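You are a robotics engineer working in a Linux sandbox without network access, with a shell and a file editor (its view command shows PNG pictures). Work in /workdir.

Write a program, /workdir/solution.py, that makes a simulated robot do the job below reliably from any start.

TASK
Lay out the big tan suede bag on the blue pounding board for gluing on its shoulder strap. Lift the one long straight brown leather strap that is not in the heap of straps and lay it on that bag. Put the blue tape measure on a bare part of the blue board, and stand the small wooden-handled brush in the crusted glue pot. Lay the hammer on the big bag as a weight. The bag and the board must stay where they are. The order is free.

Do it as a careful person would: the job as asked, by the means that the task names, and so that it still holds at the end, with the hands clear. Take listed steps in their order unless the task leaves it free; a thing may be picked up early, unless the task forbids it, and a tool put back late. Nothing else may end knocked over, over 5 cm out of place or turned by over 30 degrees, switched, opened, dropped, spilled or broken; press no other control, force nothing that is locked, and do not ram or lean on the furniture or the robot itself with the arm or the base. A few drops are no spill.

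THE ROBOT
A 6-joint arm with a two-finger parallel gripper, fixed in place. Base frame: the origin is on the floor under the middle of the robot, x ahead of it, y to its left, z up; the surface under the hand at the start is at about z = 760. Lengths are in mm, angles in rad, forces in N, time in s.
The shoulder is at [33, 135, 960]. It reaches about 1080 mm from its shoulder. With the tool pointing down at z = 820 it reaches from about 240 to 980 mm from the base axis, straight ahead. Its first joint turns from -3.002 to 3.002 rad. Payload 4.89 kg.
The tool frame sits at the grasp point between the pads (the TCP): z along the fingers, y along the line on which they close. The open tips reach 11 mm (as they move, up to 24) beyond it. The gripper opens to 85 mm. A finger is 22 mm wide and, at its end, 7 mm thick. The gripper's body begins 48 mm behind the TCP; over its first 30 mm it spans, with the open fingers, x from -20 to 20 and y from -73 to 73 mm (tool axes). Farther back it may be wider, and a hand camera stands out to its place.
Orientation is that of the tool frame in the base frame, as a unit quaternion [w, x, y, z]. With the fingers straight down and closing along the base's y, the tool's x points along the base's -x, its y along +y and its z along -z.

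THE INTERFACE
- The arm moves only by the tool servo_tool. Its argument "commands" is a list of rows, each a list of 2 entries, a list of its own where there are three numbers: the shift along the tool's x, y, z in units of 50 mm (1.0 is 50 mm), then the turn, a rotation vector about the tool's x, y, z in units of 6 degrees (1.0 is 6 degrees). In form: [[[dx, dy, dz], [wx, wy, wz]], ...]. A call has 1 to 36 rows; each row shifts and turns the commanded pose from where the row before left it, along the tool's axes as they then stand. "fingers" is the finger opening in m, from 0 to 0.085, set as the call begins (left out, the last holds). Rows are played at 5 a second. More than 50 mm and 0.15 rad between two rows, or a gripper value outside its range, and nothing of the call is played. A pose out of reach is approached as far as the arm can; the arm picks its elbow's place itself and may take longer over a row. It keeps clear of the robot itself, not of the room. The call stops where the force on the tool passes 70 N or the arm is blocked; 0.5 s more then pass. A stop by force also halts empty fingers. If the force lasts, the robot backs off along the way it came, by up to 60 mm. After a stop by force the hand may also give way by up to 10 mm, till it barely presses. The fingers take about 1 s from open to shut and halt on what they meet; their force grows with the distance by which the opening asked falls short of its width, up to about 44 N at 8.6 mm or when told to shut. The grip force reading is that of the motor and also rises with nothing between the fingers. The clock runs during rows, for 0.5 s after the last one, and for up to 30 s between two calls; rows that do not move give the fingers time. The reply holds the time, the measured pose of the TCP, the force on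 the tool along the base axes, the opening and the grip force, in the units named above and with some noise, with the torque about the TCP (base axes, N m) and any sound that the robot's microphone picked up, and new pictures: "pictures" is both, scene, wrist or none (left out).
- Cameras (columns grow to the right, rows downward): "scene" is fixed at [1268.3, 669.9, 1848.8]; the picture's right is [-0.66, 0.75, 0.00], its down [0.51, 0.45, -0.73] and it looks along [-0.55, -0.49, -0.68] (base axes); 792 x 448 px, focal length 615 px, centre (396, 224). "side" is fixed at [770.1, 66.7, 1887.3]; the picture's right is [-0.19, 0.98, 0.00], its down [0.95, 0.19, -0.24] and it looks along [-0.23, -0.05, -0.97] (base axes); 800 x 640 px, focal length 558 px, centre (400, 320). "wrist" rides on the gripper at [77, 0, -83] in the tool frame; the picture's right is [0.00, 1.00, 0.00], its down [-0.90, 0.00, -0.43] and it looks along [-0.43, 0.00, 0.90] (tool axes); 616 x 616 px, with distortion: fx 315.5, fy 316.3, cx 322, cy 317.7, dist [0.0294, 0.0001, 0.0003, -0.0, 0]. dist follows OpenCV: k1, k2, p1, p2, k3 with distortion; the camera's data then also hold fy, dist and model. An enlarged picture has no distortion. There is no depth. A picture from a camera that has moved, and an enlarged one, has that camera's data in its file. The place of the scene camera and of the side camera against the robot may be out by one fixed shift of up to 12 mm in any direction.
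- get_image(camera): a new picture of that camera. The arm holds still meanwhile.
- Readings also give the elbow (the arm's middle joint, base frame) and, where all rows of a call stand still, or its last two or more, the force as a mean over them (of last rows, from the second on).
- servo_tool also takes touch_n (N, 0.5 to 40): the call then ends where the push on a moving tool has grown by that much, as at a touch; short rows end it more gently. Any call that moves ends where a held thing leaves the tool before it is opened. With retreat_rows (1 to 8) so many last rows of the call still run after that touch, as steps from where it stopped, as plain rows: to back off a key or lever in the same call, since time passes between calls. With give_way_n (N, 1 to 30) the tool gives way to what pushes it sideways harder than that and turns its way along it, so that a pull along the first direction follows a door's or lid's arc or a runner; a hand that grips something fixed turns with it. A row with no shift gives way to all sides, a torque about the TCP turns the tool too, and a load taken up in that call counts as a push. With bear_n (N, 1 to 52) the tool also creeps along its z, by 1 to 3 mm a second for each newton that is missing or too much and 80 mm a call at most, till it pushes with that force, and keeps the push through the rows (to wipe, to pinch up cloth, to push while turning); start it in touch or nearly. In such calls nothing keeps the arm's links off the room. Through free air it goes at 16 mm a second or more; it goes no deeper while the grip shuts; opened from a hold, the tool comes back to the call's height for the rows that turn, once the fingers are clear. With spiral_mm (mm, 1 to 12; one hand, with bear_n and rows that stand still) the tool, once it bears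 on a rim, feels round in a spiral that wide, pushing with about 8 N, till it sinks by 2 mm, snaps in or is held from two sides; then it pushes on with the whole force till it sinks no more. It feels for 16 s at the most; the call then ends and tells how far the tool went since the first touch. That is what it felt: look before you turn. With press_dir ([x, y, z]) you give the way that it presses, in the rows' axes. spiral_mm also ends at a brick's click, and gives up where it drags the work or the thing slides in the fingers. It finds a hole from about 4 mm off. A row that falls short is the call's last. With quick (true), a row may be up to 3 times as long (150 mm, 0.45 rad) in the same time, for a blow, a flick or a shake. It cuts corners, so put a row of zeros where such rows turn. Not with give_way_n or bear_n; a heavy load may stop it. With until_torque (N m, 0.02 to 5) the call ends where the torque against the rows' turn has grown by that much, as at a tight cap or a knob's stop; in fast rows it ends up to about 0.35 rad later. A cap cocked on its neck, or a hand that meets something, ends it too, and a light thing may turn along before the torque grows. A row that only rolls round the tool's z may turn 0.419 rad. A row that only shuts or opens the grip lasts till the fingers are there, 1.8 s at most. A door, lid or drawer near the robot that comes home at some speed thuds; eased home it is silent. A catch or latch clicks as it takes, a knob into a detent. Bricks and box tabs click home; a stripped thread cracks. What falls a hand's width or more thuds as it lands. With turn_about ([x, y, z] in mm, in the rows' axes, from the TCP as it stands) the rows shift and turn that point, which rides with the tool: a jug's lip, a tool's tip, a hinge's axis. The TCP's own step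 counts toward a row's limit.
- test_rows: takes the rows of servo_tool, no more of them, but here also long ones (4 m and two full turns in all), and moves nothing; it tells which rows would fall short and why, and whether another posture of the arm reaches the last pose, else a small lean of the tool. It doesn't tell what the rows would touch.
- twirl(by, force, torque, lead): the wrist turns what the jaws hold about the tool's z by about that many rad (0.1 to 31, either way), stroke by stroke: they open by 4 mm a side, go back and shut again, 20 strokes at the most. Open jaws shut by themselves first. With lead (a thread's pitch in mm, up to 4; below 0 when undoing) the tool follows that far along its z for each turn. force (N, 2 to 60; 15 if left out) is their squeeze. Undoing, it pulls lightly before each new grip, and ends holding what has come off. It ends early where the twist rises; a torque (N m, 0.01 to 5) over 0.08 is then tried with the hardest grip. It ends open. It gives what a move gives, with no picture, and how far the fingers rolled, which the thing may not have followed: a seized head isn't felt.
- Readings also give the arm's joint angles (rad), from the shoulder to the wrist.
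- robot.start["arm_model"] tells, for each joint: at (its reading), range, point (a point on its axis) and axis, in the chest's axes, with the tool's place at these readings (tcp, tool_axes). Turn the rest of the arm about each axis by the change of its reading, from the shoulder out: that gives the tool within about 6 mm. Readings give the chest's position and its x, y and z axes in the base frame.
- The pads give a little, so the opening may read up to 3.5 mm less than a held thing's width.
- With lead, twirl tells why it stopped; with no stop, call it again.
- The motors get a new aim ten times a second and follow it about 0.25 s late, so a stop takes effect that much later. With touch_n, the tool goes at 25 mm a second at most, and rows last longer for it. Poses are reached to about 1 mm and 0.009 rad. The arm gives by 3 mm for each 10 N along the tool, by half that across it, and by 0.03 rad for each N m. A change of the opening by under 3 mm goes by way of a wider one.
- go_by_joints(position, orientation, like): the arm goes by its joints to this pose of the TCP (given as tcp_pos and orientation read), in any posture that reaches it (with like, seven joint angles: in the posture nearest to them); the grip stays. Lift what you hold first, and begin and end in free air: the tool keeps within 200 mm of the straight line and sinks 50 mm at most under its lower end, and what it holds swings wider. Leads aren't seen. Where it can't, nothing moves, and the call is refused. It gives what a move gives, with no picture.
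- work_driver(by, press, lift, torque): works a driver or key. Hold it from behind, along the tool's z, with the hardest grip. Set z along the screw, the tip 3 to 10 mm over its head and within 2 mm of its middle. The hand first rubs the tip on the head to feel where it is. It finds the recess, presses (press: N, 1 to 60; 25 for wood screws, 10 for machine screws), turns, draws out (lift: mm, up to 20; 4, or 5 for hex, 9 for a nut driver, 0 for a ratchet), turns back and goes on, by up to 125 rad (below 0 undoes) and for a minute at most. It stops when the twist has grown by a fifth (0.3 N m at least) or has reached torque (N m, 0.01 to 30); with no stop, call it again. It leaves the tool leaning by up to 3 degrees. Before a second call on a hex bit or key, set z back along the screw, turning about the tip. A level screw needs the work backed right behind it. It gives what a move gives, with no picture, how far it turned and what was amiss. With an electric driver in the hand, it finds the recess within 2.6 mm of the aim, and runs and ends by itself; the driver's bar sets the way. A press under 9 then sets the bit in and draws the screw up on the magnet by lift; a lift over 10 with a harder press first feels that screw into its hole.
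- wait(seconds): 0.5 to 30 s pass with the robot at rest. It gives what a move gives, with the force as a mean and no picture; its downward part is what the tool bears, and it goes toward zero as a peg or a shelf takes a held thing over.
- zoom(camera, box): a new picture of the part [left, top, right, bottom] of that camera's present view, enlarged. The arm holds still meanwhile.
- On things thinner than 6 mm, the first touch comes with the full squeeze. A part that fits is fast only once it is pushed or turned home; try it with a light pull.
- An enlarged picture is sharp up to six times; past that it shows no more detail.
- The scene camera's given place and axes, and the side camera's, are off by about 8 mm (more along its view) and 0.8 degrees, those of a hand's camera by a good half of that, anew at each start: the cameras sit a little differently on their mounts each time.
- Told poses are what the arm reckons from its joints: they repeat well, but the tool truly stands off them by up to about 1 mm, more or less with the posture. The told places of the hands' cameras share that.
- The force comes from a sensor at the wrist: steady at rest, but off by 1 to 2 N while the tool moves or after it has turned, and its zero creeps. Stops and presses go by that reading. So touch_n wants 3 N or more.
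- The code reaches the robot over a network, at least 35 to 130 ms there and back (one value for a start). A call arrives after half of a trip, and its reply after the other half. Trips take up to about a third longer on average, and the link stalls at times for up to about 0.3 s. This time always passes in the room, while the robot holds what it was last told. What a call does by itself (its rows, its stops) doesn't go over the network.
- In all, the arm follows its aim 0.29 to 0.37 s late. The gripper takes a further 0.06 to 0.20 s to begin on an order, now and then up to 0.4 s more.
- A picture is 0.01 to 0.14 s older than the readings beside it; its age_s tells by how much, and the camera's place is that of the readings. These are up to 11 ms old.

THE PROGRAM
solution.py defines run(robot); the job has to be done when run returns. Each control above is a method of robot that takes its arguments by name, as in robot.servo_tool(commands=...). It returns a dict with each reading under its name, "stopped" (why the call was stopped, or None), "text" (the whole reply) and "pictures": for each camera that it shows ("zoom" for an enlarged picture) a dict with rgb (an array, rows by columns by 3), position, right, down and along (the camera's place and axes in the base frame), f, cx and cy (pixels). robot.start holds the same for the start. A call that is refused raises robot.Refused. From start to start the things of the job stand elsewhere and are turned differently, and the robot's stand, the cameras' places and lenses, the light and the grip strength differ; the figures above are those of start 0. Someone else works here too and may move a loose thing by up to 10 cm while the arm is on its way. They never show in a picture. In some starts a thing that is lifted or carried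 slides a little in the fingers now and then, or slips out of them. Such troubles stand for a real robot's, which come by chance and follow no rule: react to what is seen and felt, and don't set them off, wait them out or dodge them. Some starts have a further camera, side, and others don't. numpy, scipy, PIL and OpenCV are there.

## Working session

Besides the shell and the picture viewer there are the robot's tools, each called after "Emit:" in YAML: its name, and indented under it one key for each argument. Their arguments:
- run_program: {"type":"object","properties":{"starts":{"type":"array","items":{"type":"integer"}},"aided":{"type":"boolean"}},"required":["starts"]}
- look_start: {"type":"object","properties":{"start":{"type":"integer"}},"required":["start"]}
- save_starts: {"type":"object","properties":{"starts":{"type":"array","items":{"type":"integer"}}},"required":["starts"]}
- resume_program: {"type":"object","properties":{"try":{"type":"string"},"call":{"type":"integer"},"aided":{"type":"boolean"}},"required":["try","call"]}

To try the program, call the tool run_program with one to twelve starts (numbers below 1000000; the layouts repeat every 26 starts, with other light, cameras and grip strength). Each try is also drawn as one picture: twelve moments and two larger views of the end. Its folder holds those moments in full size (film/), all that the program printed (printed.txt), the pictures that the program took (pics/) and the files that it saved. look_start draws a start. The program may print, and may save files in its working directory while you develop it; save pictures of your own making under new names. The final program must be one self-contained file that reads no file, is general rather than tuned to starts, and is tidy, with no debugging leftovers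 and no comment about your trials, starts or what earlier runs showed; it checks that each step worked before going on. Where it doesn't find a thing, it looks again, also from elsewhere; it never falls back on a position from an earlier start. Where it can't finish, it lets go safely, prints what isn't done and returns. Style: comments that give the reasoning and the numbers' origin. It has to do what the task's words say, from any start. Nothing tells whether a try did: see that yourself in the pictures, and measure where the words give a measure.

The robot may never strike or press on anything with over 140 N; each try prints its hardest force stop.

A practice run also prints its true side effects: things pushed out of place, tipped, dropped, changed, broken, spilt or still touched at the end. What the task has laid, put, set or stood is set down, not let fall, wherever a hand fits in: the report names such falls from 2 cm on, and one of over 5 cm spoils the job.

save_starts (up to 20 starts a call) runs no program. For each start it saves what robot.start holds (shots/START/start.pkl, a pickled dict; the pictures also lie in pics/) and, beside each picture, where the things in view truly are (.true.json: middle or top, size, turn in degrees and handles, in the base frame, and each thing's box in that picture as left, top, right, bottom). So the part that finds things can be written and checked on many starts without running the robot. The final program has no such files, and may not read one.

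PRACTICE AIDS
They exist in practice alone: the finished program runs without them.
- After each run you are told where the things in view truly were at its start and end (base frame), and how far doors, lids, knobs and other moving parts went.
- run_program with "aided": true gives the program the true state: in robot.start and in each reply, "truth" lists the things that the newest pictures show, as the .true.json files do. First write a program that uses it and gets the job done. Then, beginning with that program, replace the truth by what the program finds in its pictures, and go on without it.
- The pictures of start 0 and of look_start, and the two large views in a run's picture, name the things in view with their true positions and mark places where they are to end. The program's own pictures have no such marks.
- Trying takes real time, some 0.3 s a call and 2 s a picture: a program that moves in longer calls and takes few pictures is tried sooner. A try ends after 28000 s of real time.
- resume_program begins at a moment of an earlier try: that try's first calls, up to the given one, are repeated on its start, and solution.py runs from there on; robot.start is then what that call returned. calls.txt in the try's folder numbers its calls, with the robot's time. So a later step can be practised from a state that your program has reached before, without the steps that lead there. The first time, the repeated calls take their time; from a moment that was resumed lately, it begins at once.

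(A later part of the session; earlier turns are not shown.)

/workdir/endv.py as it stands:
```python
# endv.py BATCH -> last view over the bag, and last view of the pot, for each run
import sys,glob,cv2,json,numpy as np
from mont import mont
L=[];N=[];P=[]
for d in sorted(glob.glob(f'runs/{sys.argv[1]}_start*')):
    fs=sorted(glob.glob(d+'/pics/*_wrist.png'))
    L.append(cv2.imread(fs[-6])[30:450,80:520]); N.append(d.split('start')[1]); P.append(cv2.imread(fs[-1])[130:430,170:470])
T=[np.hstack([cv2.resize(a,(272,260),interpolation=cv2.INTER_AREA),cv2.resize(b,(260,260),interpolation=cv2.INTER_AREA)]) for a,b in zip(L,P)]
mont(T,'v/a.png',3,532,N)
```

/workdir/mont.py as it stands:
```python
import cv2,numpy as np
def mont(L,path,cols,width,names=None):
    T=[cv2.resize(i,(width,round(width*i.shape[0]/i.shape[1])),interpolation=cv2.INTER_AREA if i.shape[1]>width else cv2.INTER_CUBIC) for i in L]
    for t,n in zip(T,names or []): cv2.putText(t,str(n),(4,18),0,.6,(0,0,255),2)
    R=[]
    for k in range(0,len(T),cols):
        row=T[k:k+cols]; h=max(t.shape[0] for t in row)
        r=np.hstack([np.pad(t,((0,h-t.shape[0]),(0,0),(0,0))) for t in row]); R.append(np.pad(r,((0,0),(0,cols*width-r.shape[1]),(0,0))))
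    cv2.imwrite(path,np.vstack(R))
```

Emit:
run_program:
  starts: [651395,929135,176332,980543,427446,24941,371887,698060,478834,312852,666194,274558]

```text
start 651395: the program ran to its end; ended at 355 s after 208 calls; force stops 0; side effects: none; picture: runs/042_start651395/film.png
truly, at the start (base frame, mm): long shoulder strap middle [400.0, -1.0, 761.0], its own corners [[379.0, 319.0, 761.0], [395.0, -321.0, 761.0], [421.0, -320.0, 761.0], [405.0, 319.0, 761.0]], 100% lying open; suede shoulder bag middle [754.0, 362.0, 788.0]; tape measure middle [500.0, 80.0, 793.0], turned -90.0 degrees; pounding board top [825.0, 285.0, 770.0], turned -87.0 degrees; glue brush middle [510.0, -63.0, 763.0], turned -90.0 degrees; crusted glue pot middle [550.0, -250.0, 801.0], turned -90.0 degrees; cobbler's hammer middle [685.0, -258.0, 774.0], turned -90.0 degrees; blue pounding board middle [825.0, 285.0, 765.0], turned -87.0 degrees; front D-ring middle [819.0, 403.0, 786.0], turned 74.0 degrees
truly, at the end (base frame, mm): long shoulder strap middle [804.0, 358.0, 791.0], its own corners [[1052.0, 558.0, 781.0], [550.0, 170.0, 827.0], [566.0, 150.0, 822.0], [1067.0, 536.0, 779.0]], 100% lying open; suede shoulder bag middle [754.0, 362.0, 786.0]; tape measure middle [659.0, 72.0, 803.0], turned 180.0 degrees; pounding board top [825.0, 285.0, 770.0], turned -87.0 degrees; glue brush middle [563.0, -209.0, 868.0], turned -107.0 degrees; crusted glue pot middle [553.0, -240.0, 801.0], turned -91.0 degrees; cobbler's hammer middle [842.0, 198.0, 793.0], turned -55.0 degrees; leather offcut middle [829.0, -231.0, 761.0], its own corners [[868.0, -195.0, 761.0], [779.0, -248.0, 761.0], [790.0, -267.0, 761.0], [879.0, -214.0, 761.0]], 100%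 lying open; small suede bag with D-rings middle [913.0, -443.0, 803.0]
All done.

start 929135: the program ran to its end; ended at 388 s after 234 calls; force stops 0; side effects: none; picture: runs/042_start929135/film.png
truly, at the start (base frame, mm): long shoulder strap middle [351.0, -51.0, 761.0], its own corners [[329.0, 269.0, 761.0], [346.0, -371.0, 761.0], [372.0, -370.0, 761.0], [355.0, 269.0, 761.0]], 100% lying open; suede shoulder bag middle [704.0, 312.0, 788.0]; tape measure middle [395.0, 43.0, 793.0], turned 95.0 degrees; pounding board top [775.0, 235.0, 770.0], turned -87.0 degrees; glue brush middle [420.0, -116.0, 764.0], turned -173.0 degrees; crusted glue pot middle [475.0, -259.0, 801.0], turned 173.0 degrees; cobbler's hammer middle [635.0, -308.0, 774.0], turned -90.0 degrees
truly, at the end (base frame, mm): long shoulder strap middle [756.0, 309.0, 791.0], its own corners [[1010.0, 501.0, 780.0], [497.0, 131.0, 833.0], [511.0, 111.0, 827.0], [1024.0, 480.0, 774.0]], 100% lying open; suede shoulder bag middle [704.0, 312.0, 786.0]; tape measure middle [610.0, 22.0, 803.0], turned -1.0 degrees; pounding board top [775.0, 235.0, 770.0], turned -87.0 degrees; glue brush middle [492.0, -222.0, 868.0], turned -113.0 degrees; crusted glue pot middle [479.0, -252.0, 801.0], turned 174.0 degrees; cobbler's hammer middle [800.0, 137.0, 794.0], turned -57.0 degrees; leather offcut middle [779.0, -281.0, 761.0], its own corners [[818.0, -245.0, 761.0], [729.0, -298.0, 761.0], [740.0, -317.0, 761.0], [829.0, -264.0, 761.0]], 100% lying open
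hammer: it slipped out of the fingers
All done.

start 176332: the program ran to its end; ended at 359 s after 211 calls; force stops 0; side effects: none; picture: runs/042_start176332/film.png
truly, at the start (base frame, mm): long shoulder strap middle [350.0, -51.0, 761.0], its own corners [[329.0, 269.0, 761.0], [345.0, -371.0, 761.0], [371.0, -371.0, 761.0], [355.0, 269.0, 761.0]], 100% lying open; suede shoulder bag middle [704.0, 312.0, 788.0]; tape measure middle [432.0, -27.0, 793.0], turned 73.0 degrees; pounding board top [775.0, 235.0, 770.0], turned -87.0 degrees; glue brush middle [331.0, -115.0, 766.0], turned -173.0 degrees; crusted glue pot middle [460.0, -289.0, 801.0], turned -104.0 degrees; cobbler's hammer middle [635.0, -308.0, 774.0], turned -90.0 degrees
truly, at the end (base frame, mm): long shoulder strap middle [750.0, 307.0, 790.0], its own corners [[984.0, 523.0, 782.0], [503.0, 110.0, 823.0], [520.0, 90.0, 818.0], [1001.0, 503.0, 781.0]], 100% lying open; suede shoulder bag middle [701.0, 315.0, 786.0]; tape measure middle [622.0, 27.0, 803.0], turned 0.0 degrees; pounding board top [775.0, 235.0, 770.0], turned -87.0 degrees; glue brush middle [477.0, -253.0, 868.0], turned -115.0 degrees; crusted glue pot middle [463.0, -284.0, 801.0], turned -103.0 degrees; cobbler's hammer middle [792.0, 152.0, 793.0], turned -54.0 degrees; leather offcut middle [779.0, -281.0, 761.0], its own corners [[818.0, -245.0, 761.0], [729.0, -298.0, 761.0], [740.0, -317.0, 761.0], [829.0, -264.0, 761.0]], 100% lying open
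All done.

start 980543: the program ran to its end; ended at 386 s after 212 calls; force stops 0; side effects: none; picture: runs/042_start980543/film.png
truly, at the start (base frame, mm): long shoulder strap middle [400.0, 149.0, 762.0], its own corners [[379.0, 469.0, 761.0], [394.0, -170.0, 761.0], [420.0, -170.0, 761.0], [405.0, 469.0, 761.0]], 100% lying open; suede shoulder bag middle [754.0, 512.0, 788.0]; tape measure middle [285.0, 314.0, 793.0], turned -104.0 degrees; pounding board top [825.0, 435.0, 770.0], turned -87.0 degrees; glue brush middle [338.0, 10.0, 763.0], turned 143.0 degrees; crusted glue pot middle [510.0, -269.0, 801.0], turned -8.0 degrees; cobbler's hammer middle [685.0, -108.0, 774.0], turned -90.0 degrees
truly, at the end (base frame, mm): long shoulder strap middle [780.0, 498.0, 794.0], its own corners [[1040.0, 681.0, 786.0], [515.0, 327.0, 828.0], [529.0, 307.0, 821.0], [1053.0, 659.0, 780.0]], 100% lying open; suede shoulder bag middle [754.0, 512.0, 786.0]; tape measure middle [655.0, 229.0, 803.0], turned 179.0 degrees; pounding board top [825.0, 435.0, 770.0], turned -87.0 degrees; glue brush middle [526.0, -229.0, 867.0], turned -111.0 degrees; crusted glue pot middle [513.0, -262.0, 801.0], turned -8.0 degrees; cobbler's hammer middle [844.0, 351.0, 793.0], turned -56.0 degrees
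All done.

start 427446: the program ran to its end; ended at 417 s after 240 calls; force stops 0; side effects: none; picture: runs/042_start427446/film.png
truly, at the start (base frame, mm): long shoulder strap middle [400.0, -1.0, 762.0], its own corners [[379.0, 319.0, 761.0], [394.0, -320.0, 761.0], [420.0, -320.0, 761.0], [405.0, 319.0, 761.0]], 100% lying open; suede shoulder bag middle [754.0, 362.0, 788.0]; tape measure middle [310.0, 228.0, 793.0], turned -154.0 degrees; pounding board top [825.0, 285.0, 770.0], turned -87.0 degrees; glue brush middle [363.0, -133.0, 763.0], turned 138.0 degrees; crusted glue pot middle [460.0, -464.0, 801.0], turned -124.0 degrees; cobbler's hammer middle [685.0, -258.0, 774.0], turned -90.0 degrees
truly, at the end (base frame, mm): long shoulder strap middle [805.0, 358.0, 791.0], its own corners [[1060.0, 550.0, 780.0], [547.0, 177.0, 831.0], [562.0, 157.0, 825.0], [1073.0, 528.0, 775.0]], 100% lying open; suede shoulder bag middle [754.0, 363.0, 786.0]; tape measure middle [659.0, 72.0, 803.0], turned 179.0 degrees; pounding board top [825.0, 285.0, 770.0], turned -87.0 degrees; glue brush middle [485.0, -431.0, 868.0], turned -129.0 degrees; crusted glue pot middle [464.0, -457.0, 801.0], turned -124.0 degrees; cobbler's hammer middle [845.0, 197.0, 793.0], turned -55.0 degrees
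All done.

start 24941: the program ran to its end; ended at 363 s after 210 calls; force stops 0; side effects: none; picture: runs/042_start24941/film.png
truly, at the start (base frame, mm): long shoulder strap middle [390.0, 176.0, 763.0], its own corners [[149.0, 386.0, 761.0], [611.0, -55.0, 761.0], [629.0, -37.0, 761.0], [167.0, 405.0, 761.0]], 100% lying open; suede shoulder bag middle [383.0, 683.0, 788.0]; tape measure middle [240.0, 206.0, 793.0], turned -178.0 degrees; pounding board top [488.0, 678.0, 770.0], turned -42.0 degrees; glue brush middle [492.0, 167.0, 767.0], turned -160.0 degrees; crusted glue pot middle [685.0, -122.0, 801.0], turned -24.0 degrees; cobbler's hammer middle [773.0, 196.0, 774.0], turned -45.0 degrees
truly, at the end (base frame, mm): long shoulder strap middle [414.0, 713.0, 791.0], its own corners [[423.0, 1031.0, 782.0], [379.0, 399.0, 825.0], [404.0, 396.0, 819.0], [449.0, 1029.0, 780.0]], 100% lying open; suede shoulder bag middle [377.0, 682.0, 786.0]; tape measure middle [517.0, 413.0, 803.0], turned -136.0 degrees; pounding board top [488.0, 678.0, 770.0], turned -42.0 degrees; glue brush middle [688.0, -90.0, 868.0], turned -94.0 degrees; crusted glue pot middle [685.0, -113.0, 801.0], turned -26.0 degrees; cobbler's hammer middle [559.0, 633.0, 794.0], turned -9.0 degrees
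All done.

start 371887: the program ran to its end; ended at 399 s after 248 calls; force stops 0; side effects: none; picture: runs/042_start371887/film.png
truly, at the start (base frame, mm): long shoulder strap middle [350.0, -1.0, 761.0], its own corners [[329.0, 319.0, 761.0], [345.0, -321.0, 761.0], [371.0, -320.0, 761.0], [355.0, 319.0, 761.0]], 100% lying open; suede shoulder bag middle [704.0, 362.0, 788.0]; tape measure middle [432.0, 5.0, 793.0], turned 47.0 degrees; pounding board top [775.0, 285.0, 770.0], turned -87.0 degrees; glue brush middle [280.0, -154.0, 763.0], turned -66.0 degrees; crusted glue pot middle [452.0, -365.0, 801.0], turned -175.0 degrees; cobbler's hammer middle [635.0, -258.0, 774.0], turned -90.0 degrees
truly, at the end (base frame, mm): long shoulder strap middle [753.0, 363.0, 792.0], its own corners [[1006.0, 556.0, 780.0], [494.0, 185.0, 834.0], [508.0, 164.0, 828.0], [1020.0, 535.0, 777.0]], 100% lying open; suede shoulder bag middle [704.0, 362.0, 786.0]; tape measure middle [611.0, 75.0, 803.0], turned 0.0 degrees; pounding board top [775.0, 285.0, 770.0], turned -87.0 degrees; glue brush middle [477.0, -327.0, 868.0], turned -127.0 degrees; crusted glue pot middle [457.0, -355.0, 801.0], turned -176.0 degrees; cobbler's hammer middle [793.0, 199.0, 793.0], turned -56.0 degrees
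strap: it is no longer where it was seen
All done.

start 698060: the program ran to its end; ended at 384 s after 226 calls; force stops 0; side effects: none; picture: runs/042_start698060/film.png
truly, at the start (base frame, mm): long shoulder strap middle [351.0, -101.0, 762.0], its own corners [[329.0, 218.0, 761.0], [348.0, -421.0, 761.0], [374.0, -420.0, 761.0], [355.0, 219.0, 761.0]], 100% lying open; suede shoulder bag middle [704.0, 262.0, 788.0]; tape measure middle [473.0, -32.0, 793.0], turned -59.0 degrees; pounding board top [775.0, 185.0, 770.0], turned -87.0 degrees; glue brush middle [416.0, -197.0, 763.0], turned -130.0 degrees; crusted glue pot middle [457.0, -379.0, 801.0], turned -80.0 degrees; cobbler's hammer middle [635.0, -358.0, 774.0], turned -90.0 degrees
truly, at the end (base frame, mm): long shoulder strap middle [754.0, 253.0, 790.0], its own corners [[996.0, 460.0, 782.0], [502.0, 62.0, 823.0], [518.0, 42.0, 817.0], [1012.0, 439.0, 780.0]], 100% lying open; suede shoulder bag middle [704.0, 262.0, 786.0]; tape measure middle [606.0, -24.0, 803.0], turned 0.0 degrees; pounding board top [775.0, 185.0, 770.0], turned -87.0 degrees; glue brush middle [480.0, -346.0, 868.0], turned -124.0 degrees; crusted glue pot middle [461.0, -375.0, 801.0], turned -80.0 degrees; cobbler's hammer middle [794.0, 95.0, 794.0], turned -55.0 degrees
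tape: it slipped out of the fingers
All done.

start 478834: the program ran to its end; ended at 408 s after 240 calls; force stops 0; side effects: none; picture: runs/042_start478834/film.png
truly, at the start (base frame, mm): long shoulder strap middle [400.0, -151.0, 761.0], its own corners [[378.0, 169.0, 761.0], [398.0, -471.0, 761.0], [424.0, -470.0, 761.0], [404.0, 169.0, 761.0]], 100% lying open; suede shoulder bag middle [754.0, 212.0, 788.0]; tape measure middle [458.0, -43.0, 793.0], turned 91.0 degrees; pounding board top [825.0, 135.0, 770.0], turned -87.0 degrees; glue brush middle [432.0, -191.0, 765.0], turned 53.0 degrees; crusted glue pot middle [523.0, -464.0, 801.0], turned -102.0 degrees; cobbler's hammer middle [685.0, -408.0, 774.0], turned -90.0 degrees; front D-ring middle [819.0, 253.0, 786.0], turned 74.0 degrees; blue pounding board middle [825.0, 135.0, 765.0], turned -87.0 degrees
truly, at the end (base frame, mm): long shoulder strap middle [803.0, 209.0, 792.0], its own corners [[1056.0, 402.0, 782.0], [544.0, 28.0, 831.0], [559.0, 8.0, 825.0], [1070.0, 381.0, 778.0]], 100% lying open; suede shoulder bag middle [754.0, 212.0, 786.0]; tape measure middle [658.0, -74.0, 803.0], turned -180.0 degrees; pounding board top [825.0, 135.0, 770.0], turned -87.0 degrees; glue brush middle [549.0, -434.0, 868.0], turned -129.0 degrees; crusted glue pot middle [528.0, -459.0, 801.0], turned -102.0 degrees; cobbler's hammer middle [846.0, 46.0, 793.0], turned -55.0 degrees
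All done.

start 312852: the program ran to its end; ended at 338 s after 208 calls; force stops 0; side effects: none; picture: runs/042_start312852/film.png
truly, at the start (base frame, mm): long shoulder strap middle [401.0, -48.0, 761.0], its own corners [[377.0, 272.0, 761.0], [399.0, -368.0, 761.0], [425.0, -367.0, 761.0], [403.0, 272.0, 761.0]], 100% lying open; suede shoulder bag middle [754.0, 312.0, 788.0]; tape measure middle [384.0, -114.0, 795.0], turned 167.0 degrees; pounding board top [825.0, 235.0, 770.0], turned -87.0 degrees; glue brush middle [470.0, -146.0, 763.0], turned 78.0 degrees; crusted glue pot middle [509.0, -430.0, 801.0], turned 62.0 degrees; cobbler's hammer middle [685.0, -308.0, 774.0], turned -90.0 degrees
truly, at the end (base frame, mm): long shoulder strap middle [802.0, 311.0, 792.0], its own corners [[1050.0, 510.0, 781.0], [544.0, 129.0, 832.0], [559.0, 108.0, 826.0], [1065.0, 489.0, 780.0]], 100% lying open; suede shoulder bag middle [754.0, 313.0, 786.0]; tape measure middle [662.0, 25.0, 803.0], turned 179.0 degrees; pounding board top [825.0, 235.0, 770.0], turned -87.0 degrees; glue brush middle [535.0, -394.0, 868.0], turned -125.0 degrees; crusted glue pot middle [516.0, -422.0, 801.0], turned 65.0 degrees; cobbler's hammer middle [846.0, 146.0, 793.0], turned -55.0 degrees
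All done.

start 666194: the program ran to its end; ended at 370 s after 210 calls; force stops 0; side effects: none; picture: runs/042_start666194/film.png
truly, at the start (base frame, mm): long shoulder strap middle [401.0, -251.0, 764.0], its own corners [[378.0, 68.0, 761.0], [401.0, -571.0, 761.0], [427.0, -570.0, 761.0], [404.0, 69.0, 761.0]], 100% lying open; suede shoulder bag middle [754.0, 112.0, 788.0]; tape measure middle [323.0, -32.0, 793.0], turned 49.0 degrees; pounding board top [825.0, 35.0, 770.0], turned -87.0 degrees; glue brush middle [361.0, -291.0, 764.0], turned 170.0 degrees; crusted glue pot middle [498.0, -485.0, 801.0], turned 95.0 degrees; cobbler's hammer middle [685.0, -508.0, 774.0], turned -90.0 degrees
truly, at the end (base frame, mm): long shoulder strap middle [806.0, 110.0, 791.0], its own corners [[1049.0, 315.0, 780.0], [556.0, -83.0, 825.0], [572.0, -103.0, 820.0], [1064.0, 294.0, 779.0]], 100% lying open; suede shoulder bag middle [754.0, 112.0, 786.0]; tape measure middle [658.0, -175.0, 803.0], turned 0.0 degrees; pounding board top [825.0, 35.0, 770.0], turned -87.0 degrees; glue brush middle [522.0, -455.0, 868.0], turned -130.0 degrees; crusted glue pot middle [501.0, -480.0, 801.0], turned 94.0 degrees; cobbler's hammer middle [847.0, -50.0, 793.0], turned -56.0 degrees
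All done.

start 274558: the program ran to its end; ended at 364 s after 210 calls; force stops 0; side effects: none; picture: runs/042_start274558/film.png
truly, at the start (base frame, mm): long shoulder strap middle [401.0, -2.0, 763.0], its own corners [[380.0, 316.0, 761.0], [398.0, -321.0, 761.0], [424.0, -320.0, 761.0], [406.0, 317.0, 761.0]], 100% lying open; suede shoulder bag middle [754.0, 362.0, 788.0]; tape measure middle [349.0, 48.0, 793.0], turned 83.0 degrees; pounding board top [825.0, 285.0, 770.0], turned -87.0 degrees; glue brush middle [441.0, -107.0, 765.0], turned 113.0 degrees; crusted glue pot middle [430.0, -445.0, 801.0], turned 148.0 degrees; cobbler's hammer middle [685.0, -258.0, 774.0], turned -90.0 degrees
truly, at the end (base frame, mm): long shoulder strap middle [811.0, 356.0, 790.0], its own corners [[1051.0, 565.0, 780.0], [562.0, 162.0, 823.0], [578.0, 143.0, 818.0], [1067.0, 545.0, 779.0]], 100% lying open; suede shoulder bag middle [754.0, 363.0, 786.0]; tape measure middle [659.0, 78.0, 803.0], turned 0.0 degrees; pounding board top [825.0, 285.0, 770.0], turned -87.0 degrees; glue brush middle [458.0, -413.0, 868.0], turned -133.0 degrees; crusted glue pot middle [435.0, -438.0, 801.0], turned 147.0 degrees; cobbler's hammer middle [847.0, 200.0, 793.0], turned -56.0 degrees
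All done.
```

```bash
cd /workdir && cp solution.py fallback_042.py && ./build.sh && cmp solution.py fallback_042.py && echo same && python endv.py 042; ls; cat probe.py; cat build.sh
```

```text
999 lines
same
bagz.npy
build.sh
cal.pkl
dev
ed.py
endv.py
fallback_026.py
fallback_034.py
fallback_035.py
fallback_042.py
k1.py
k2.py
k3.py
lay.py
lg.sh
mont.py
mounts.pkl
old
ortho.py
p1.py
p2.py
p3.py
p4.py
pics
pm.py
probe.py
pv.py
runs
rv.py
rv2.py
sg.py
sh.py
shots
solution.py
src
start0
t1.py
t10.py
t11.py
t12.py
t2.py
t2.txt
t3.py
t4.py
t5.py
t6.py
t7.py
t8.py
t9.py
tr.py
v
# probe.py RUN bodyfile : solution = sources + state of RUN + body
import sys,glob,pickle,numpy as np
D=pickle.load(open(glob.glob(f'runs/{sys.argv[1]}')[0]+'/rec2.pkl','rb'))
s='\n\n\n'.join(open(f).read() for f in sorted(glob.glob('src/*.py')))
s+=f"\nMOUNT=np.array({D['mount'].tolist()}); SUEDE=np.array({np.array(D['suede'],float).tolist()}); BAGPOSE=np.array({np.array(D['bag'],float).tolist()})\n"
s+='''
SHOTS=[]
def shot(robot,point,half=330,tag=''):
    c=robot.start['pictures'].get('scene') or robot.get_image(camera='scene')['pictures']['scene']
    d=np.array(point[:3])+ORIGIN-c['position']; z=d@c['along']; u=c['cx']+c['f']*(d@c['right'])/z; v=c['cy']+c['f']*(d@c['down'])/z; h=half*c['f']/z
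    im=robot.zoom(camera='scene',box=[int(max(0,u-h)),int(max(0,v-h)),int(min(791,u+h)),int(min(447,v+h))])['pictures']['zoom']['rgb']
    cv2.imwrite(f'shot{len(SHOTS):02d}.png',im[:,:,::-1]); SHOTS.append(tag)
def setup(robot):
    job=Job(robot); job.arm.lens.mount=MOUNT; job.arm.lens.suede=SUEDE
    class L: bag=BAGPOSE
    job.layout=L; return job
'''+open(sys.argv[2]).read()
compile(s,'s','exec'); open('solution.py','w').write(s)
#!/bin/bash
# build.sh            -> final file;   build.sh injN -> with the development hook
cd /workdir
python - "$@" <<'P'
import sys,glob
s='\n\n\n'.join(open(f).read().strip('\n') for f in sorted(glob.glob('src/*.py')))+'\n'
if len(sys.argv)>1: s+=open('dev/hook.py').read()+open(f'dev/{sys.argv[1]}.py').read()
compile(s,'solution.py','exec'); open('solution.py','w').write(s); print(len(s.splitlines()),'lines')
P
```

View /workdir/v/a.png

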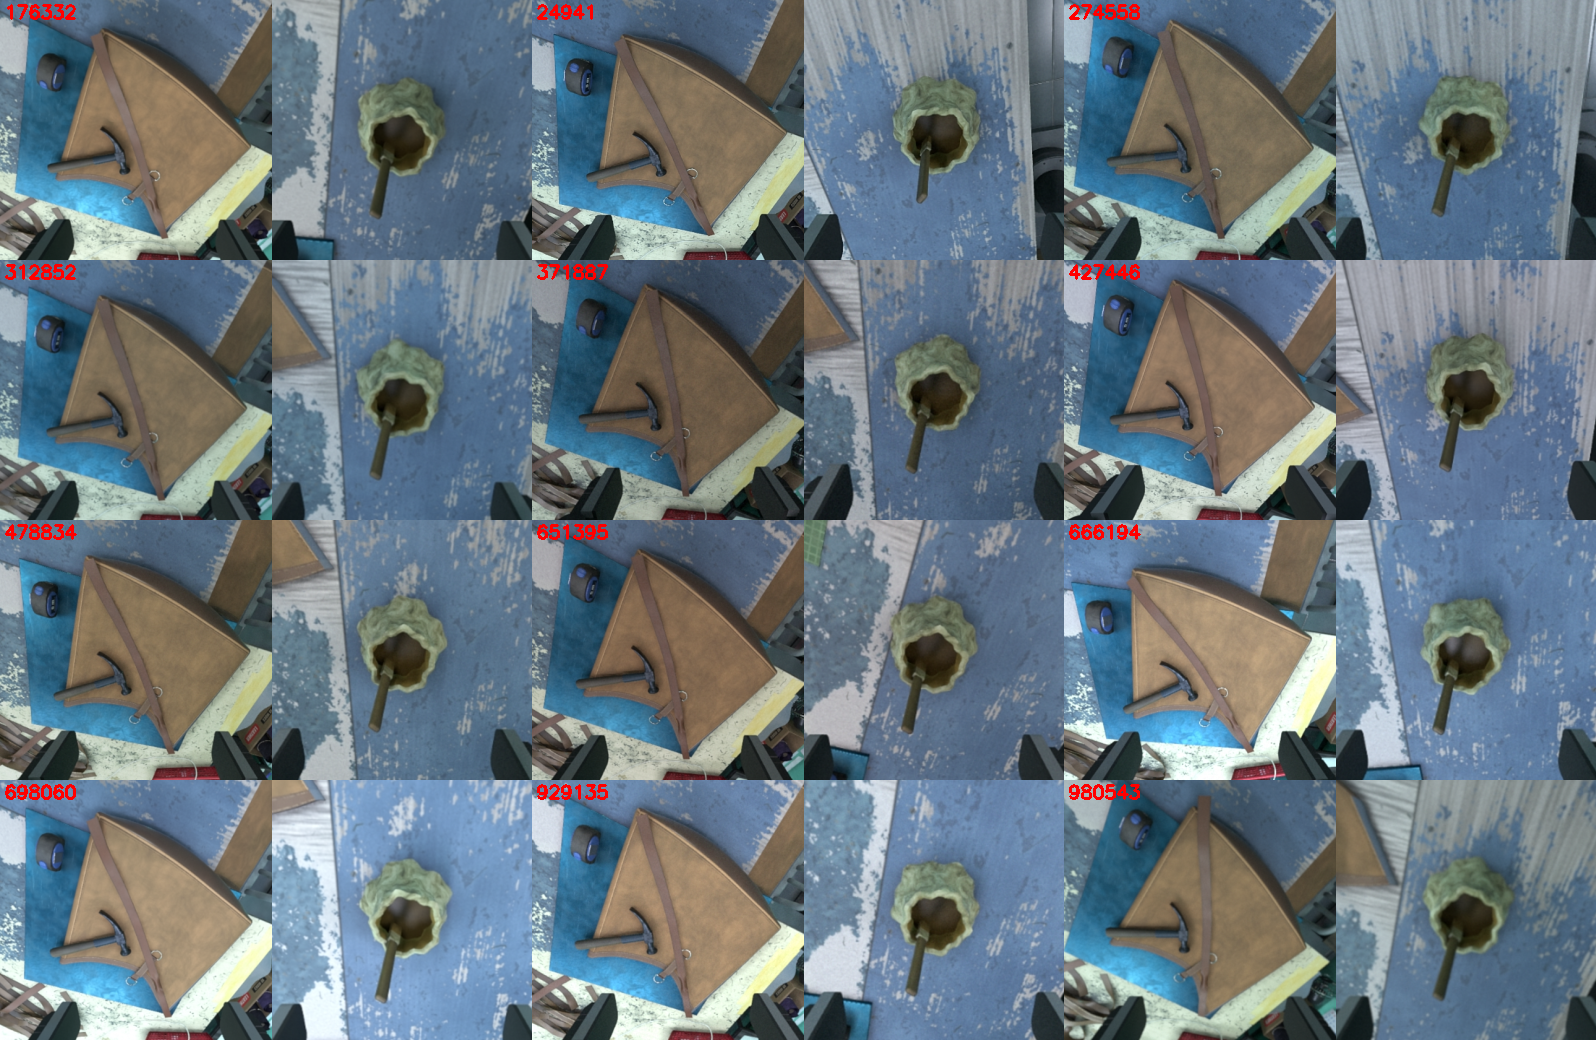

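```bash
cd /workdir && cat src/d_job.py
```

```text
# ---------------------------------------------------------------- the job

TRIES = 7
CARRY = 140  # TCP height at which a held thing clears the pot (83) and the bag (92)

# Places in the bag's frame. The strap only fits along the bag's long diagonal. The hammer lies
# beside it on the flat part near the mouth, handle downhill; it would slide off the stuffed part.
STRAP_TAIL = (-218, -197, 0, rad(37.5))
HAMMER_GRIP = (68, -96, 0, rad(-55))


class Job:
    """The steps hammer, tape, brush and strap each begin by looking where their thing is. A step
    returns True if it is in place; if not, it moves it there and returns False, to be called
    again. So no step counts as done before a picture has shown it."""

    def __init__(self, robot):
        self.arm = Arm(robot)
        self.views, self.layout = [], None
        self.surveys = 0
        self.stale = True      # whether anything may have moved since the last survey
        self.last_seen = {}    # by step: where its thing was last seen or left
        self.set_down = set()  # steps whose thing was last let go gently and at its place

    # ------------------------------------------------ finding

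    def survey(self):
        """Pictures of all the bench within reach, from two arcs; every second set lies between
        and beyond the first. The views overlap by half, as the mount's calibration needs."""
        bearings = np.radians((72, 36, 0, -36, -72) if self.surveys % 2 else (54, 18, -18, -54))
        if bearing(self.arm.place) < 0:
            bearings = -bearings
        self.surveys += 1
        self.views, self.stale = [], False
        for radius, pitch, sweep in ((420, 0.0, bearings), (600, rad(15), -bearings)):
            for yaw in sweep:
                self.arm.travel((*radius * ahead(yaw), 440), yaw, pitch, fingers=0.085)
                self.views.append(self.arm.look())

    def look_over_bag(self, centre):
        """From 550 mm up, the camera takes in the whole bag and board."""
        yaw = bearing(centre)
        self.arm.travel(within_reach(centre[:2] - 130 * ahead(yaw), 470), yaw, rad(5), fingers=0.085)
        return self.arm.look()

    def bag(self):
        self.survey()
        calibrate_mount(self.views, self.arm.lens)
        spot = calibrate_colour(self.views, self.arm.lens)
        if spot is not None:
            view = self.look_over_bag(spot)
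            score, bag = BAG.search(view, level_bench, spot, 250, 15)
            if score > 0.4:
                self.layout = Layout(bag, self.views + [view])
        return self.layout is not None

    def best_fit(self, models, view, *area):
        fits = [(*model.search(view, self.layout.ground, *area), model) for model in models]
        return max(fits, key=lambda fit: fit[0])

    def leads(self, name, models):
        """Places worth a close look: where the thing was last, then the best fits in the
        survey, then those in a fresh survey."""
        if name in self.last_seen:
            yield self.last_seen.pop(name)
        for fresh in (False, True):
            if fresh:
                self.survey()
            tried = []
            for score, pose, _ in sorted((self.best_fit(models, view) for view in self.views),
                                         key=lambda fit: -fit[0]):
                if score > 0.2 and len(tried) < 2 and all(distance(pose, old) > 60 for old in tried):
                    tried.append(pose)
                    yield pose

    def find(self, name, *models):
        """Measures a thing from straight above. Returns its pose and the model that fits."""
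        for spot in self.leads(name, models):
            for _ in range(3):
                view = self.arm.look_down_on(spot, fingers=0.085)
                score, pose, model = self.best_fit(models, view, spot, 160, 4)
                if score < 0.35:  # true fits from here score over 0.4, false ones under 0.3
                    break
                if distance(pose, spot) < 50:
                    self.last_seen[name] = pose
                    return pose, model
                spot = pose
        raise Mishap(f'the {name} is nowhere to be seen')

    # ------------------------------------------------ handling

    def approach(self, grip, opening, height):
        """Brings the open hand over a grip pose and returns the view from there."""
        if distance(within_reach(grip, 0), grip) > 20:
            raise Mishap('it is out of reach')
        self.arm.travel(within_reach(grip, TRAVEL), grip[3], fingers=opening / 1000)
        self.arm.move(grip[:3] + (0, 0, height), grip[3])
        return self.arm.look()

    def confirm(self, model, pose, view):
        """A last look before the fingers go down: things may be moved while the arm travels."""
        score, now = model.search(view, lambda points: pose[2], pose, 30, 3)
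        if score < 0.25 or distance(now, pose) > 20:
            raise Mishap('it is no longer where it was seen')

    def grasp(self, grip, width, tips):
        """Sinks over a thing of this width and shuts on it, with the tips so high off the ground."""
        arm, reach = self.arm, tip_reach(self.arm.opening)
        arm.move((*grip[:2] - reach * arm.axes[:2, 2], arm.place[2]), grip[3])
        finger_corners = grid((-11, 11), (-arm.opening / 2, arm.opening / 2), [0])
        under = self.layout.ground(placed(grip, finger_corners))
        ground = under.max()
        doubt = 20 if ground > BOARD_TOP else 5  # the bag's height is known only roughly
        if arm.feel_down(ground + reach + max(doubt, tips) + 3):
            raise Mishap('a finger came down on something')
        # A low grip needs the ground's height to the millimetre, so the tips feel for it.
        if arm.feel_down(reach + (ground + tips if tips > 5 else under.min() - doubt), step=2):
            ground = arm.place[2] - reach
            arm.to_height(arm.place[2] + 5)  # takes the load off, which bends the arm
        arm.to_height(ground + tips + tip_reach(width))
        if width < 10:  # the first touch on a thin thing comes with the full squeeze: go in two steps
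            arm.set_fingers(16)
        self.shut_on(width)

    def shut_on(self, width):
        arm, self.stale = self.arm, True
        arm.set_fingers(0)
        # The pads give by up to 3.5 mm, and a thing may be caught by its thin side.
        if not 0.5 * width - 2 < arm.opening < 1.2 * width + 4:
            raise Mishap(f'the fingers shut to {arm.opening:.0f} mm, not to about {width} mm')
        arm.taken_from = np.append(arm.place, arm.yaw)

    def carry(self, goal):
        """Takes the held thing to a grip pose and lowers it there till it touches."""
        arm = self.arm
        arm.to_height(max(CARRY, arm.place[2] + 40), step=20)
        arm.move(within_reach(goal, CARRY), goal[3], step=28, swing=True)
        arm.rest()
        if not arm.feel_down(goal[2]):
            raise Mishap('there is no ground where it was to be set down')

    def recover(self):
        """Puts a held thing back where it came from, or down on the spot if the way back is
        barred, and frees the hand."""
        arm, back = self.arm, self.arm.taken_from
        if back is not None:
            with suppress(Mishap):
                arm.to_height(arm.place[2] + 90, step=20)  # straight up, as it may be in the pot
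                # The hand upright first: lying level, it has few headings within reach.
                arm.move(within_reach(arm.place, max(TRAVEL, arm.place[2])), pitch=0.0, step=30)
                arm.move(within_reach(back, TRAVEL), back[3], step=28, swing=True)
            with suppress(Mishap):
                arm.feel_down(back[2] - 5)
        with suppress(Mishap):
            arm.let_go()
            arm.travel(within_reach(arm.place, TRAVEL), arm.yaw)

    # ------------------------------------------------ the hammer and the tape measure

    def hammer(self):
        arm, layout = self.arm, self.layout
        pose, _ = self.find('hammer', HAMMER)
        head_and_middle = placed(pose, [(-147, 0, 0), (-50, 0, 0)])
        if 'hammer' in self.set_down and layout.look_up(layout.in_bag, head_and_middle).min() > 15:
            return True
        self.set_down.discard('hammer')
        # Close to the head, for balance, yet with the finger (22 wide) clear of the claw.
        grip = shifted(pose, -114)
        grip[2] = layout.ground(grip)
        self.confirm(HAMMER, pose, self.approach(grip, 42, 120))
        self.grasp(grip, 18, tips=1.5)
        goal = shifted(layout.bag, *HAMMER_GRIP)
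        self.carry(goal)
        # A level hammer touches the bag with the TCP at 40 to 44. A touch before that means that
        # it has swung head down in the fingers, and would topple: bearing on the head while
        # the hand backs 44 mm along the handle lays it flat. The head has to go ahead for that.
        if arm.place[2] > 47:
            arm.to_height(arm.place[2] + 15, step=10)
            arm.move(shifted(goal, -35, z=arm.place[2]), step=10)
            arm.feel_down(goal[2])
            arm.play([[[-2 / 50, 0, 0], [0, 0, 0]]] * 22 + [STILL] * 3, bear_n=8)
        if arm.place[2] < 65:
            self.set_down.add('hammer')
        arm.let_go()
        self.last_seen['hammer'] = shifted(goal, 114, z=layout.ground(goal))
        return False

    def bare_spot(self):
        """The roomiest bare part of the board within reach, away from the hammer and the
        strap's tail, which may both overhang the bag."""
        layout = self.layout
        points = layout.points.reshape(-1, 3)
        room = layout.in_bare.ravel() * (np.hypot(points[:, 0], points[:, 1]) < 860)
        for end in (shifted(layout.bag, *STRAP_TAIL), shifted(shifted(layout.bag, *HAMMER_GRIP), 180)):
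            room = np.minimum(room, np.linalg.norm(points[:, :2] - end[:2], axis=1) - 80)
        if room.max() < 35:  # half the case's length
            raise Mishap('no bare part of the board is in reach')
        return points[room.argmax()]

    def tape(self):
        pose, model = self.find('tape', TAPE_ON_EDGE, TAPE_ON_SIDE)
        grip, width = ((shifted(pose), 32) if model is TAPE_ON_EDGE
                       else (shifted(pose, 17, turn=math.pi / 2), 67))
        if 'tape' in self.set_down and self.layout.look_up(self.layout.in_bare, grip) > 30:
            return True
        self.set_down.discard('tape')
        spot = self.bare_spot()
        grip[3] = bearing(grip) + wrap(2 * (grip[3] - bearing(grip))) / 2  # either way round will do
        self.confirm(model, pose, self.approach(grip, min(85, width + 28), 130))
        self.grasp(grip, width, tips=9)  # the pads then lie on the middle of the case
        self.carry(np.append(spot, self.layout.bag[3]))
        self.arm.let_go()
        self.set_down.add('tape')
        self.last_seen['tape'] = spot
        return False

    # ------------------------------------------------ the brush

    def brush(self):
        arm = self.arm
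        pot, _ = self.find('pot', POT)
        in_pot = ('brush' in self.last_seen or 'brush' in self.set_down) and self.look_into(pot)
        if in_pot:
            foot, way = in_pot
            if 'brush' in self.set_down and way[2] > math.cos(rad(35)):
                return True
            to_tip = self.take_from_pot(foot, way)
        else:
            to_tip = self.take_from_bench(pot)
            if arm.taken_from is None:  # it was only laid ready for a better grip
                return False
            way = np.append(-ahead(arm.yaw), 0)
        to_butt = way @ arm.axes  # the brush's direction in tool axes
        self.set_down.discard('brush')
        arm.to_height(TRAVEL, step=25)

        # The hand will lie nearly level, pointing across the arm: the arm model reaches that
        # pose over all the bench with this heading.
        yaw = bearing(pot) + rad(np.interp(distance(pot), (600, 700, 880), (-80, -88, -110)))
        for _ in range(3):
            view = arm.look_down_on(pot, yaw, step=35)
            score, seen, _ = self.best_fit([POT], view, pot, 160, 4)
            if score < 0.35:
                raise Mishap('the pot is no longer where it was seen')
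            moved, pot = distance(seen, pot), seen
            if moved < 30:
                break
        self.last_seen['pot'] = self.last_seen['brush'] = pot
        self.stand_in(pot, yaw, to_butt, to_tip)
        self.set_down.add('brush')
        return False

    def look_into(self, pot):
        """The tip and direction of the brush if it is in the pot. It takes two views to tell
        its slant, and to tell it from a brush that lies behind the pot."""
        views = [self.arm.look_down_on(pot[:3] + (*-110 * ahead(yaw), 100), yaw)
                 for yaw in bearing(pot) + np.radians((45, 135))]
        score, foot, way = brush_in(pot, views)
        return (foot, way) if score > 0.26 else None  # an empty pot scores under 0.15

    def take_from_pot(self, foot, way):
        """Takes a brush that slants in the pot by the part of its handle over the rim.
        Returns how far from its tip it is held."""
        arm, to_tip = self.arm, 125
        grip = foot + to_tip * way
        arm.travel(within_reach(grip, TRAVEL), bearing(-way), fingers=0.045)
        if arm.move(grip + (0, 0, 16), step=4, touch_n=4):
            raise Mishap('a finger came down on something')
        self.shut_on(13)
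        arm.move(arm.place + 30 * way, step=10)
        return to_tip

    def take_from_bench(self, pot):
        """Takes the lying brush. Returns how far from its tip it is held."""
        arm = self.arm
        pose, _ = self.find('brush', BRUSH)
        offset, draw = self.brush_grip(pose, pot)
        grip = shifted(pose, offset)
        self.confirm(BRUSH, pose, self.approach(grip, 30, 120))
        self.grasp(grip, 13, tips=1)
        if draw:
            # Slowly and barely off the bench: otherwise the strap is dragged up on its edge.
            arm.to_height(arm.place[2] + 2)
            arm.move(arm.place + draw, step=3, touch_n=6)
        if BRUSH_TIP - offset < 85:
            # Held so near the tip, the hand would meet the pot's rim. The brush is laid down
            # again with a better part of its handle on the spot where the fingers fitted.
            self.carry(shifted(grip, offset - 5))
            arm.let_go()
        return BRUSH_TIP - offset

    def brush_grip(self, pose, pot):
        """Where along the brush to take it, with the fingers clear of the strap and the pot,
        and the shift that draws it clear of the strap, if they cross."""
        line = whole_strap(self.strap_traces())
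        if line is None:
            return 0.0, None
        strap = np.array([along(line, way) for way in np.arange(0, lengths(line)[-1], 4)])

        def gap(points):  # to the edge of the strap, which is 26 wide
            return np.linalg.norm(points[..., None, :2] - strap[:, :2], axis=-1).min(-1) - 13

        steps = np.arange(BRUSH_BUTT + 13, 67, 3.0)  # the handle and the ferrule
        footprint = grid((-11, 0, 11), (-22, 0, 22), [0])
        clear = np.array([gap(placed(shifted(pose, x), footprint)).min() for x in steps])
        from_pot = np.array([distance(shifted(pose, x), pot) for x in steps])
        # Most weight is on 6 mm of room for the fingers, next on not having to grip twice.
        worth = (10 * np.minimum(clear, 6) + np.minimum(clear, 12) + np.minimum(from_pot, 140) / 2
                 - 30 * (BRUSH_TIP - steps < 85) - np.abs(steps) / 20)
        offset = steps[worth.argmax()]
        body = placed(pose, grid(np.arange(BRUSH_BUTT, BRUSH_TIP + 1, 5.0), [0], [0]))[:, :2]
        if gap(body).min() > 8:
            return offset, None
        # A strap that lies over the brush would be lifted with it, so the brush is drawn out.
        # If only an end is caught, it goes square to the strap, which slides all too easily
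        # along itself. If it reaches right across, it goes lengthwise, so as not to jam.
        crossing = min(strap, key=lambda point: distance(point, body[gap(body).argmin()]))
        square = ahead(crossing[3] + math.pi / 2)
        square *= np.sign((shifted(pose, offset) - crossing)[:2] @ square)
        overlap = 13 - ((body - crossing[:2]) @ square).min()
        way = ahead(pose[3]) * np.sign(ahead(pose[3]) @ square) if overlap > 30 else square
        length = min(150, overlap / (way @ square) + 55)  # the strap may follow by some 25 mm
        while length > 10 and min(distance(point + length * way, pot) for point in body) < 75:
            length -= 5  # stops short of the pot
        return offset, (*length * way, 0)

    def stand_in(self, pot, yaw, to_butt, to_tip):
        """Turns the held brush bristles down, feels for the pot's floor, and leans it on the rim."""
        arm = self.arm
        # 6 degrees short of upright, leaning away from the hand.
        pitch = max(rad(-88), rad(-84) - math.asin(to_butt[2]))
        tip = tool_axes(yaw, pitch) @ ((0, 0, 20) - to_tip * to_butt)  # held 20 mm beyond the TCP
        arm.move(pot[:3] + (0, 0, 125) - tip, yaw, pitch, step=30)
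        arm.move(pot[:3] + (0, 0, 100) - tip, yaw, pitch)
        arm.rest()
        touched = arm.feel_down(pot[2] + POT_FLOOR - 15 - tip[2], force=3)
        floor = arm.place[2]
        if not touched or floor + tip[2] > pot[2] + POT_FLOOR + 25:
            raise Mishap("the brush didn't come down on the pot's floor")
        # 32 mm off the middle the handle is sure to rest on the uneven rim. With a gap it would
        # tip over when let go, and its bristles would skid across the floor.
        arm.to_height(floor + 2)
        arm.move(arm.place - (*32 * ahead(yaw), 0), step=4)
        arm.to_height(floor + 0.3)
        arm.let_go(12)
        arm.move(arm.place - 55 * arm.axes[:, 2], step=15)
        arm.move(within_reach(pot[:2] + 90 * ahead(yaw), 300), pitch=0.0, step=30)

    # ------------------------------------------------ the strap

    def strap(self):
        layout = self.layout
        if self.stale:
            self.survey()
            self.views.append(self.look_over_bag(layout.bag))
        lines = self.strap_traces()
        # Traced points are 20 mm apart. The strap's last fifth lies along the bag's narrow horn
        # and may count as outside.
        on_bag = [20 * (layout.look_up(layout.in_bag, line) > 0).sum() for line in lines]
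        if 'strap' in self.set_down and max(on_bag, default=0) > 0.6 * STRAP_LENGTH:
            return True
        line = whole_strap(lines)
        if line is None:
            raise Mishap('the long strap is nowhere to be seen')
        # Held 165 mm from one end, its long part can hang free within the arm's reach, and its
        # short part still lies down flat ahead of the hand. The end nearer the bag saves turning
        # it round, but the fingers must not pinch the bag with it.
        short = 165
        grips = [along(way, lengths(way)[-1] - short)
                 for way in (line, line[::-1] + (0, 0, 0, math.pi))]
        grip = min(grips, key=lambda pose: (layout.look_up(layout.in_bag, pose) > -20,
                                            distance(pose, layout.bag)))
        view = self.approach(grip, 45, 170)
        score, piece = STRAP_PIECE.refine(view, grip)
        if score < 0.3:
            raise Mishap('it is no longer where it was seen')
        seen = trace_strap([view], layout.ground, piece)
        closer = along(seen, lengths(seen)[-1] - short)
        if distance(closer, grip) > 30:
            raise Mishap('it is no longer where it was seen')
        self.set_down.discard('strap')
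        self.grasp(closer, 5, tips=0.3)  # it folds along its length between the finger tips
        self.drape(STRAP_LENGTH - short)
        self.set_down.add('strap')
        return False

    def strap_traces(self):
        """Bands of leather in the survey, each as poses from end to end."""
        ground = self.layout.ground
        pieces = sorted((STRAP_PIECE.search(view, ground, pitch=12) for view in self.views),
                        key=lambda fit: -fit[0])
        return [trace_strap(self.views, ground, pose) for score, pose in pieces[:6] if score > 0.3]

    def drape(self, long):
        """Lifts the strap till its long part hangs free, sets the tail on the bag's corner and
        pays the rest out along the diagonal."""
        arm = self.arm
        tail = shifted(self.layout.bag, *STRAP_TAIL)
        while distance(shifted(tail, long)) > 1015:  # the reach with the hand leaning out
            tail = shifted(tail, -5)
        top = long + 110  # the tail then hangs just over the bag and the pot
        # Rising towards the long part peels it off the bench instead of dragging it.
        arm.move(within_reach(arm.place[:2] - 150 * ahead(arm.yaw), top), step=30)
        arm.move(shifted(tail, 10, z=top), tail[3], rad(32), step=20)
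        arm.rest(6)  # lets it stop swinging
        # Set straight down, the tail could buckle either way and twist. So it is lowered behind
        # the bag's corner, to some 30 mm under its top (70), and swept over it, which bends it
        # backward. From there the hand stays a little nearer to the tail than the strap is long,
        # so as not to drag it.
        for way, z in ((10, long + 20), (130, long + 10), (235, long - 82), (long - 120, 220),
                       (long - 30, 120), (long - 3, 75)):
            arm.move(shifted(tail, way, z=z), step=18)
        arm.move(shifted(tail, long, z=25), step=5, touch_n=3)
        arm.let_go(42)
        arm.move(shifted(tail, long - 60, z=arm.place[2] + 100))

    # ------------------------------------------------ the whole

    def see_to(self, step):
        """Repeats a step till it reports success."""
        name = step.__name__
        for _ in range(TRIES):
            try:
                if step():
                    return True
            except Mishap as mishap:
                print(f'{name}: {mishap}')
                self.stale = True
                if isinstance(mishap, Slip):
                    self.last_seen[name] = self.arm.place * (1, 1, 0)
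                self.recover()
        return False


def run(robot):
    job = Job(robot)
    if not job.see_to(job.bag):
        print("Nothing is done: the bag wasn't found.")
        return
    # The strap comes last, since the tape measure or the brush may lie on it.
    lacks = {job.hammer: "the hammer isn't on the bag",
             job.tape: "the tape measure isn't on the bare board",
             job.brush: "the brush isn't standing in the pot",
             job.strap: "the strap isn't on the bag"}
    done = [step for step in lacks if job.see_to(step)]
    # A later step may have upset an earlier one, so all are looked at once more.
    done = [step for step in done if job.see_to(step)]
    undone = [lack for step, lack in lacks.items() if step not in done]
    print('Not done: ' + '; '.join(undone) + '.' if undone else 'All done.')
```

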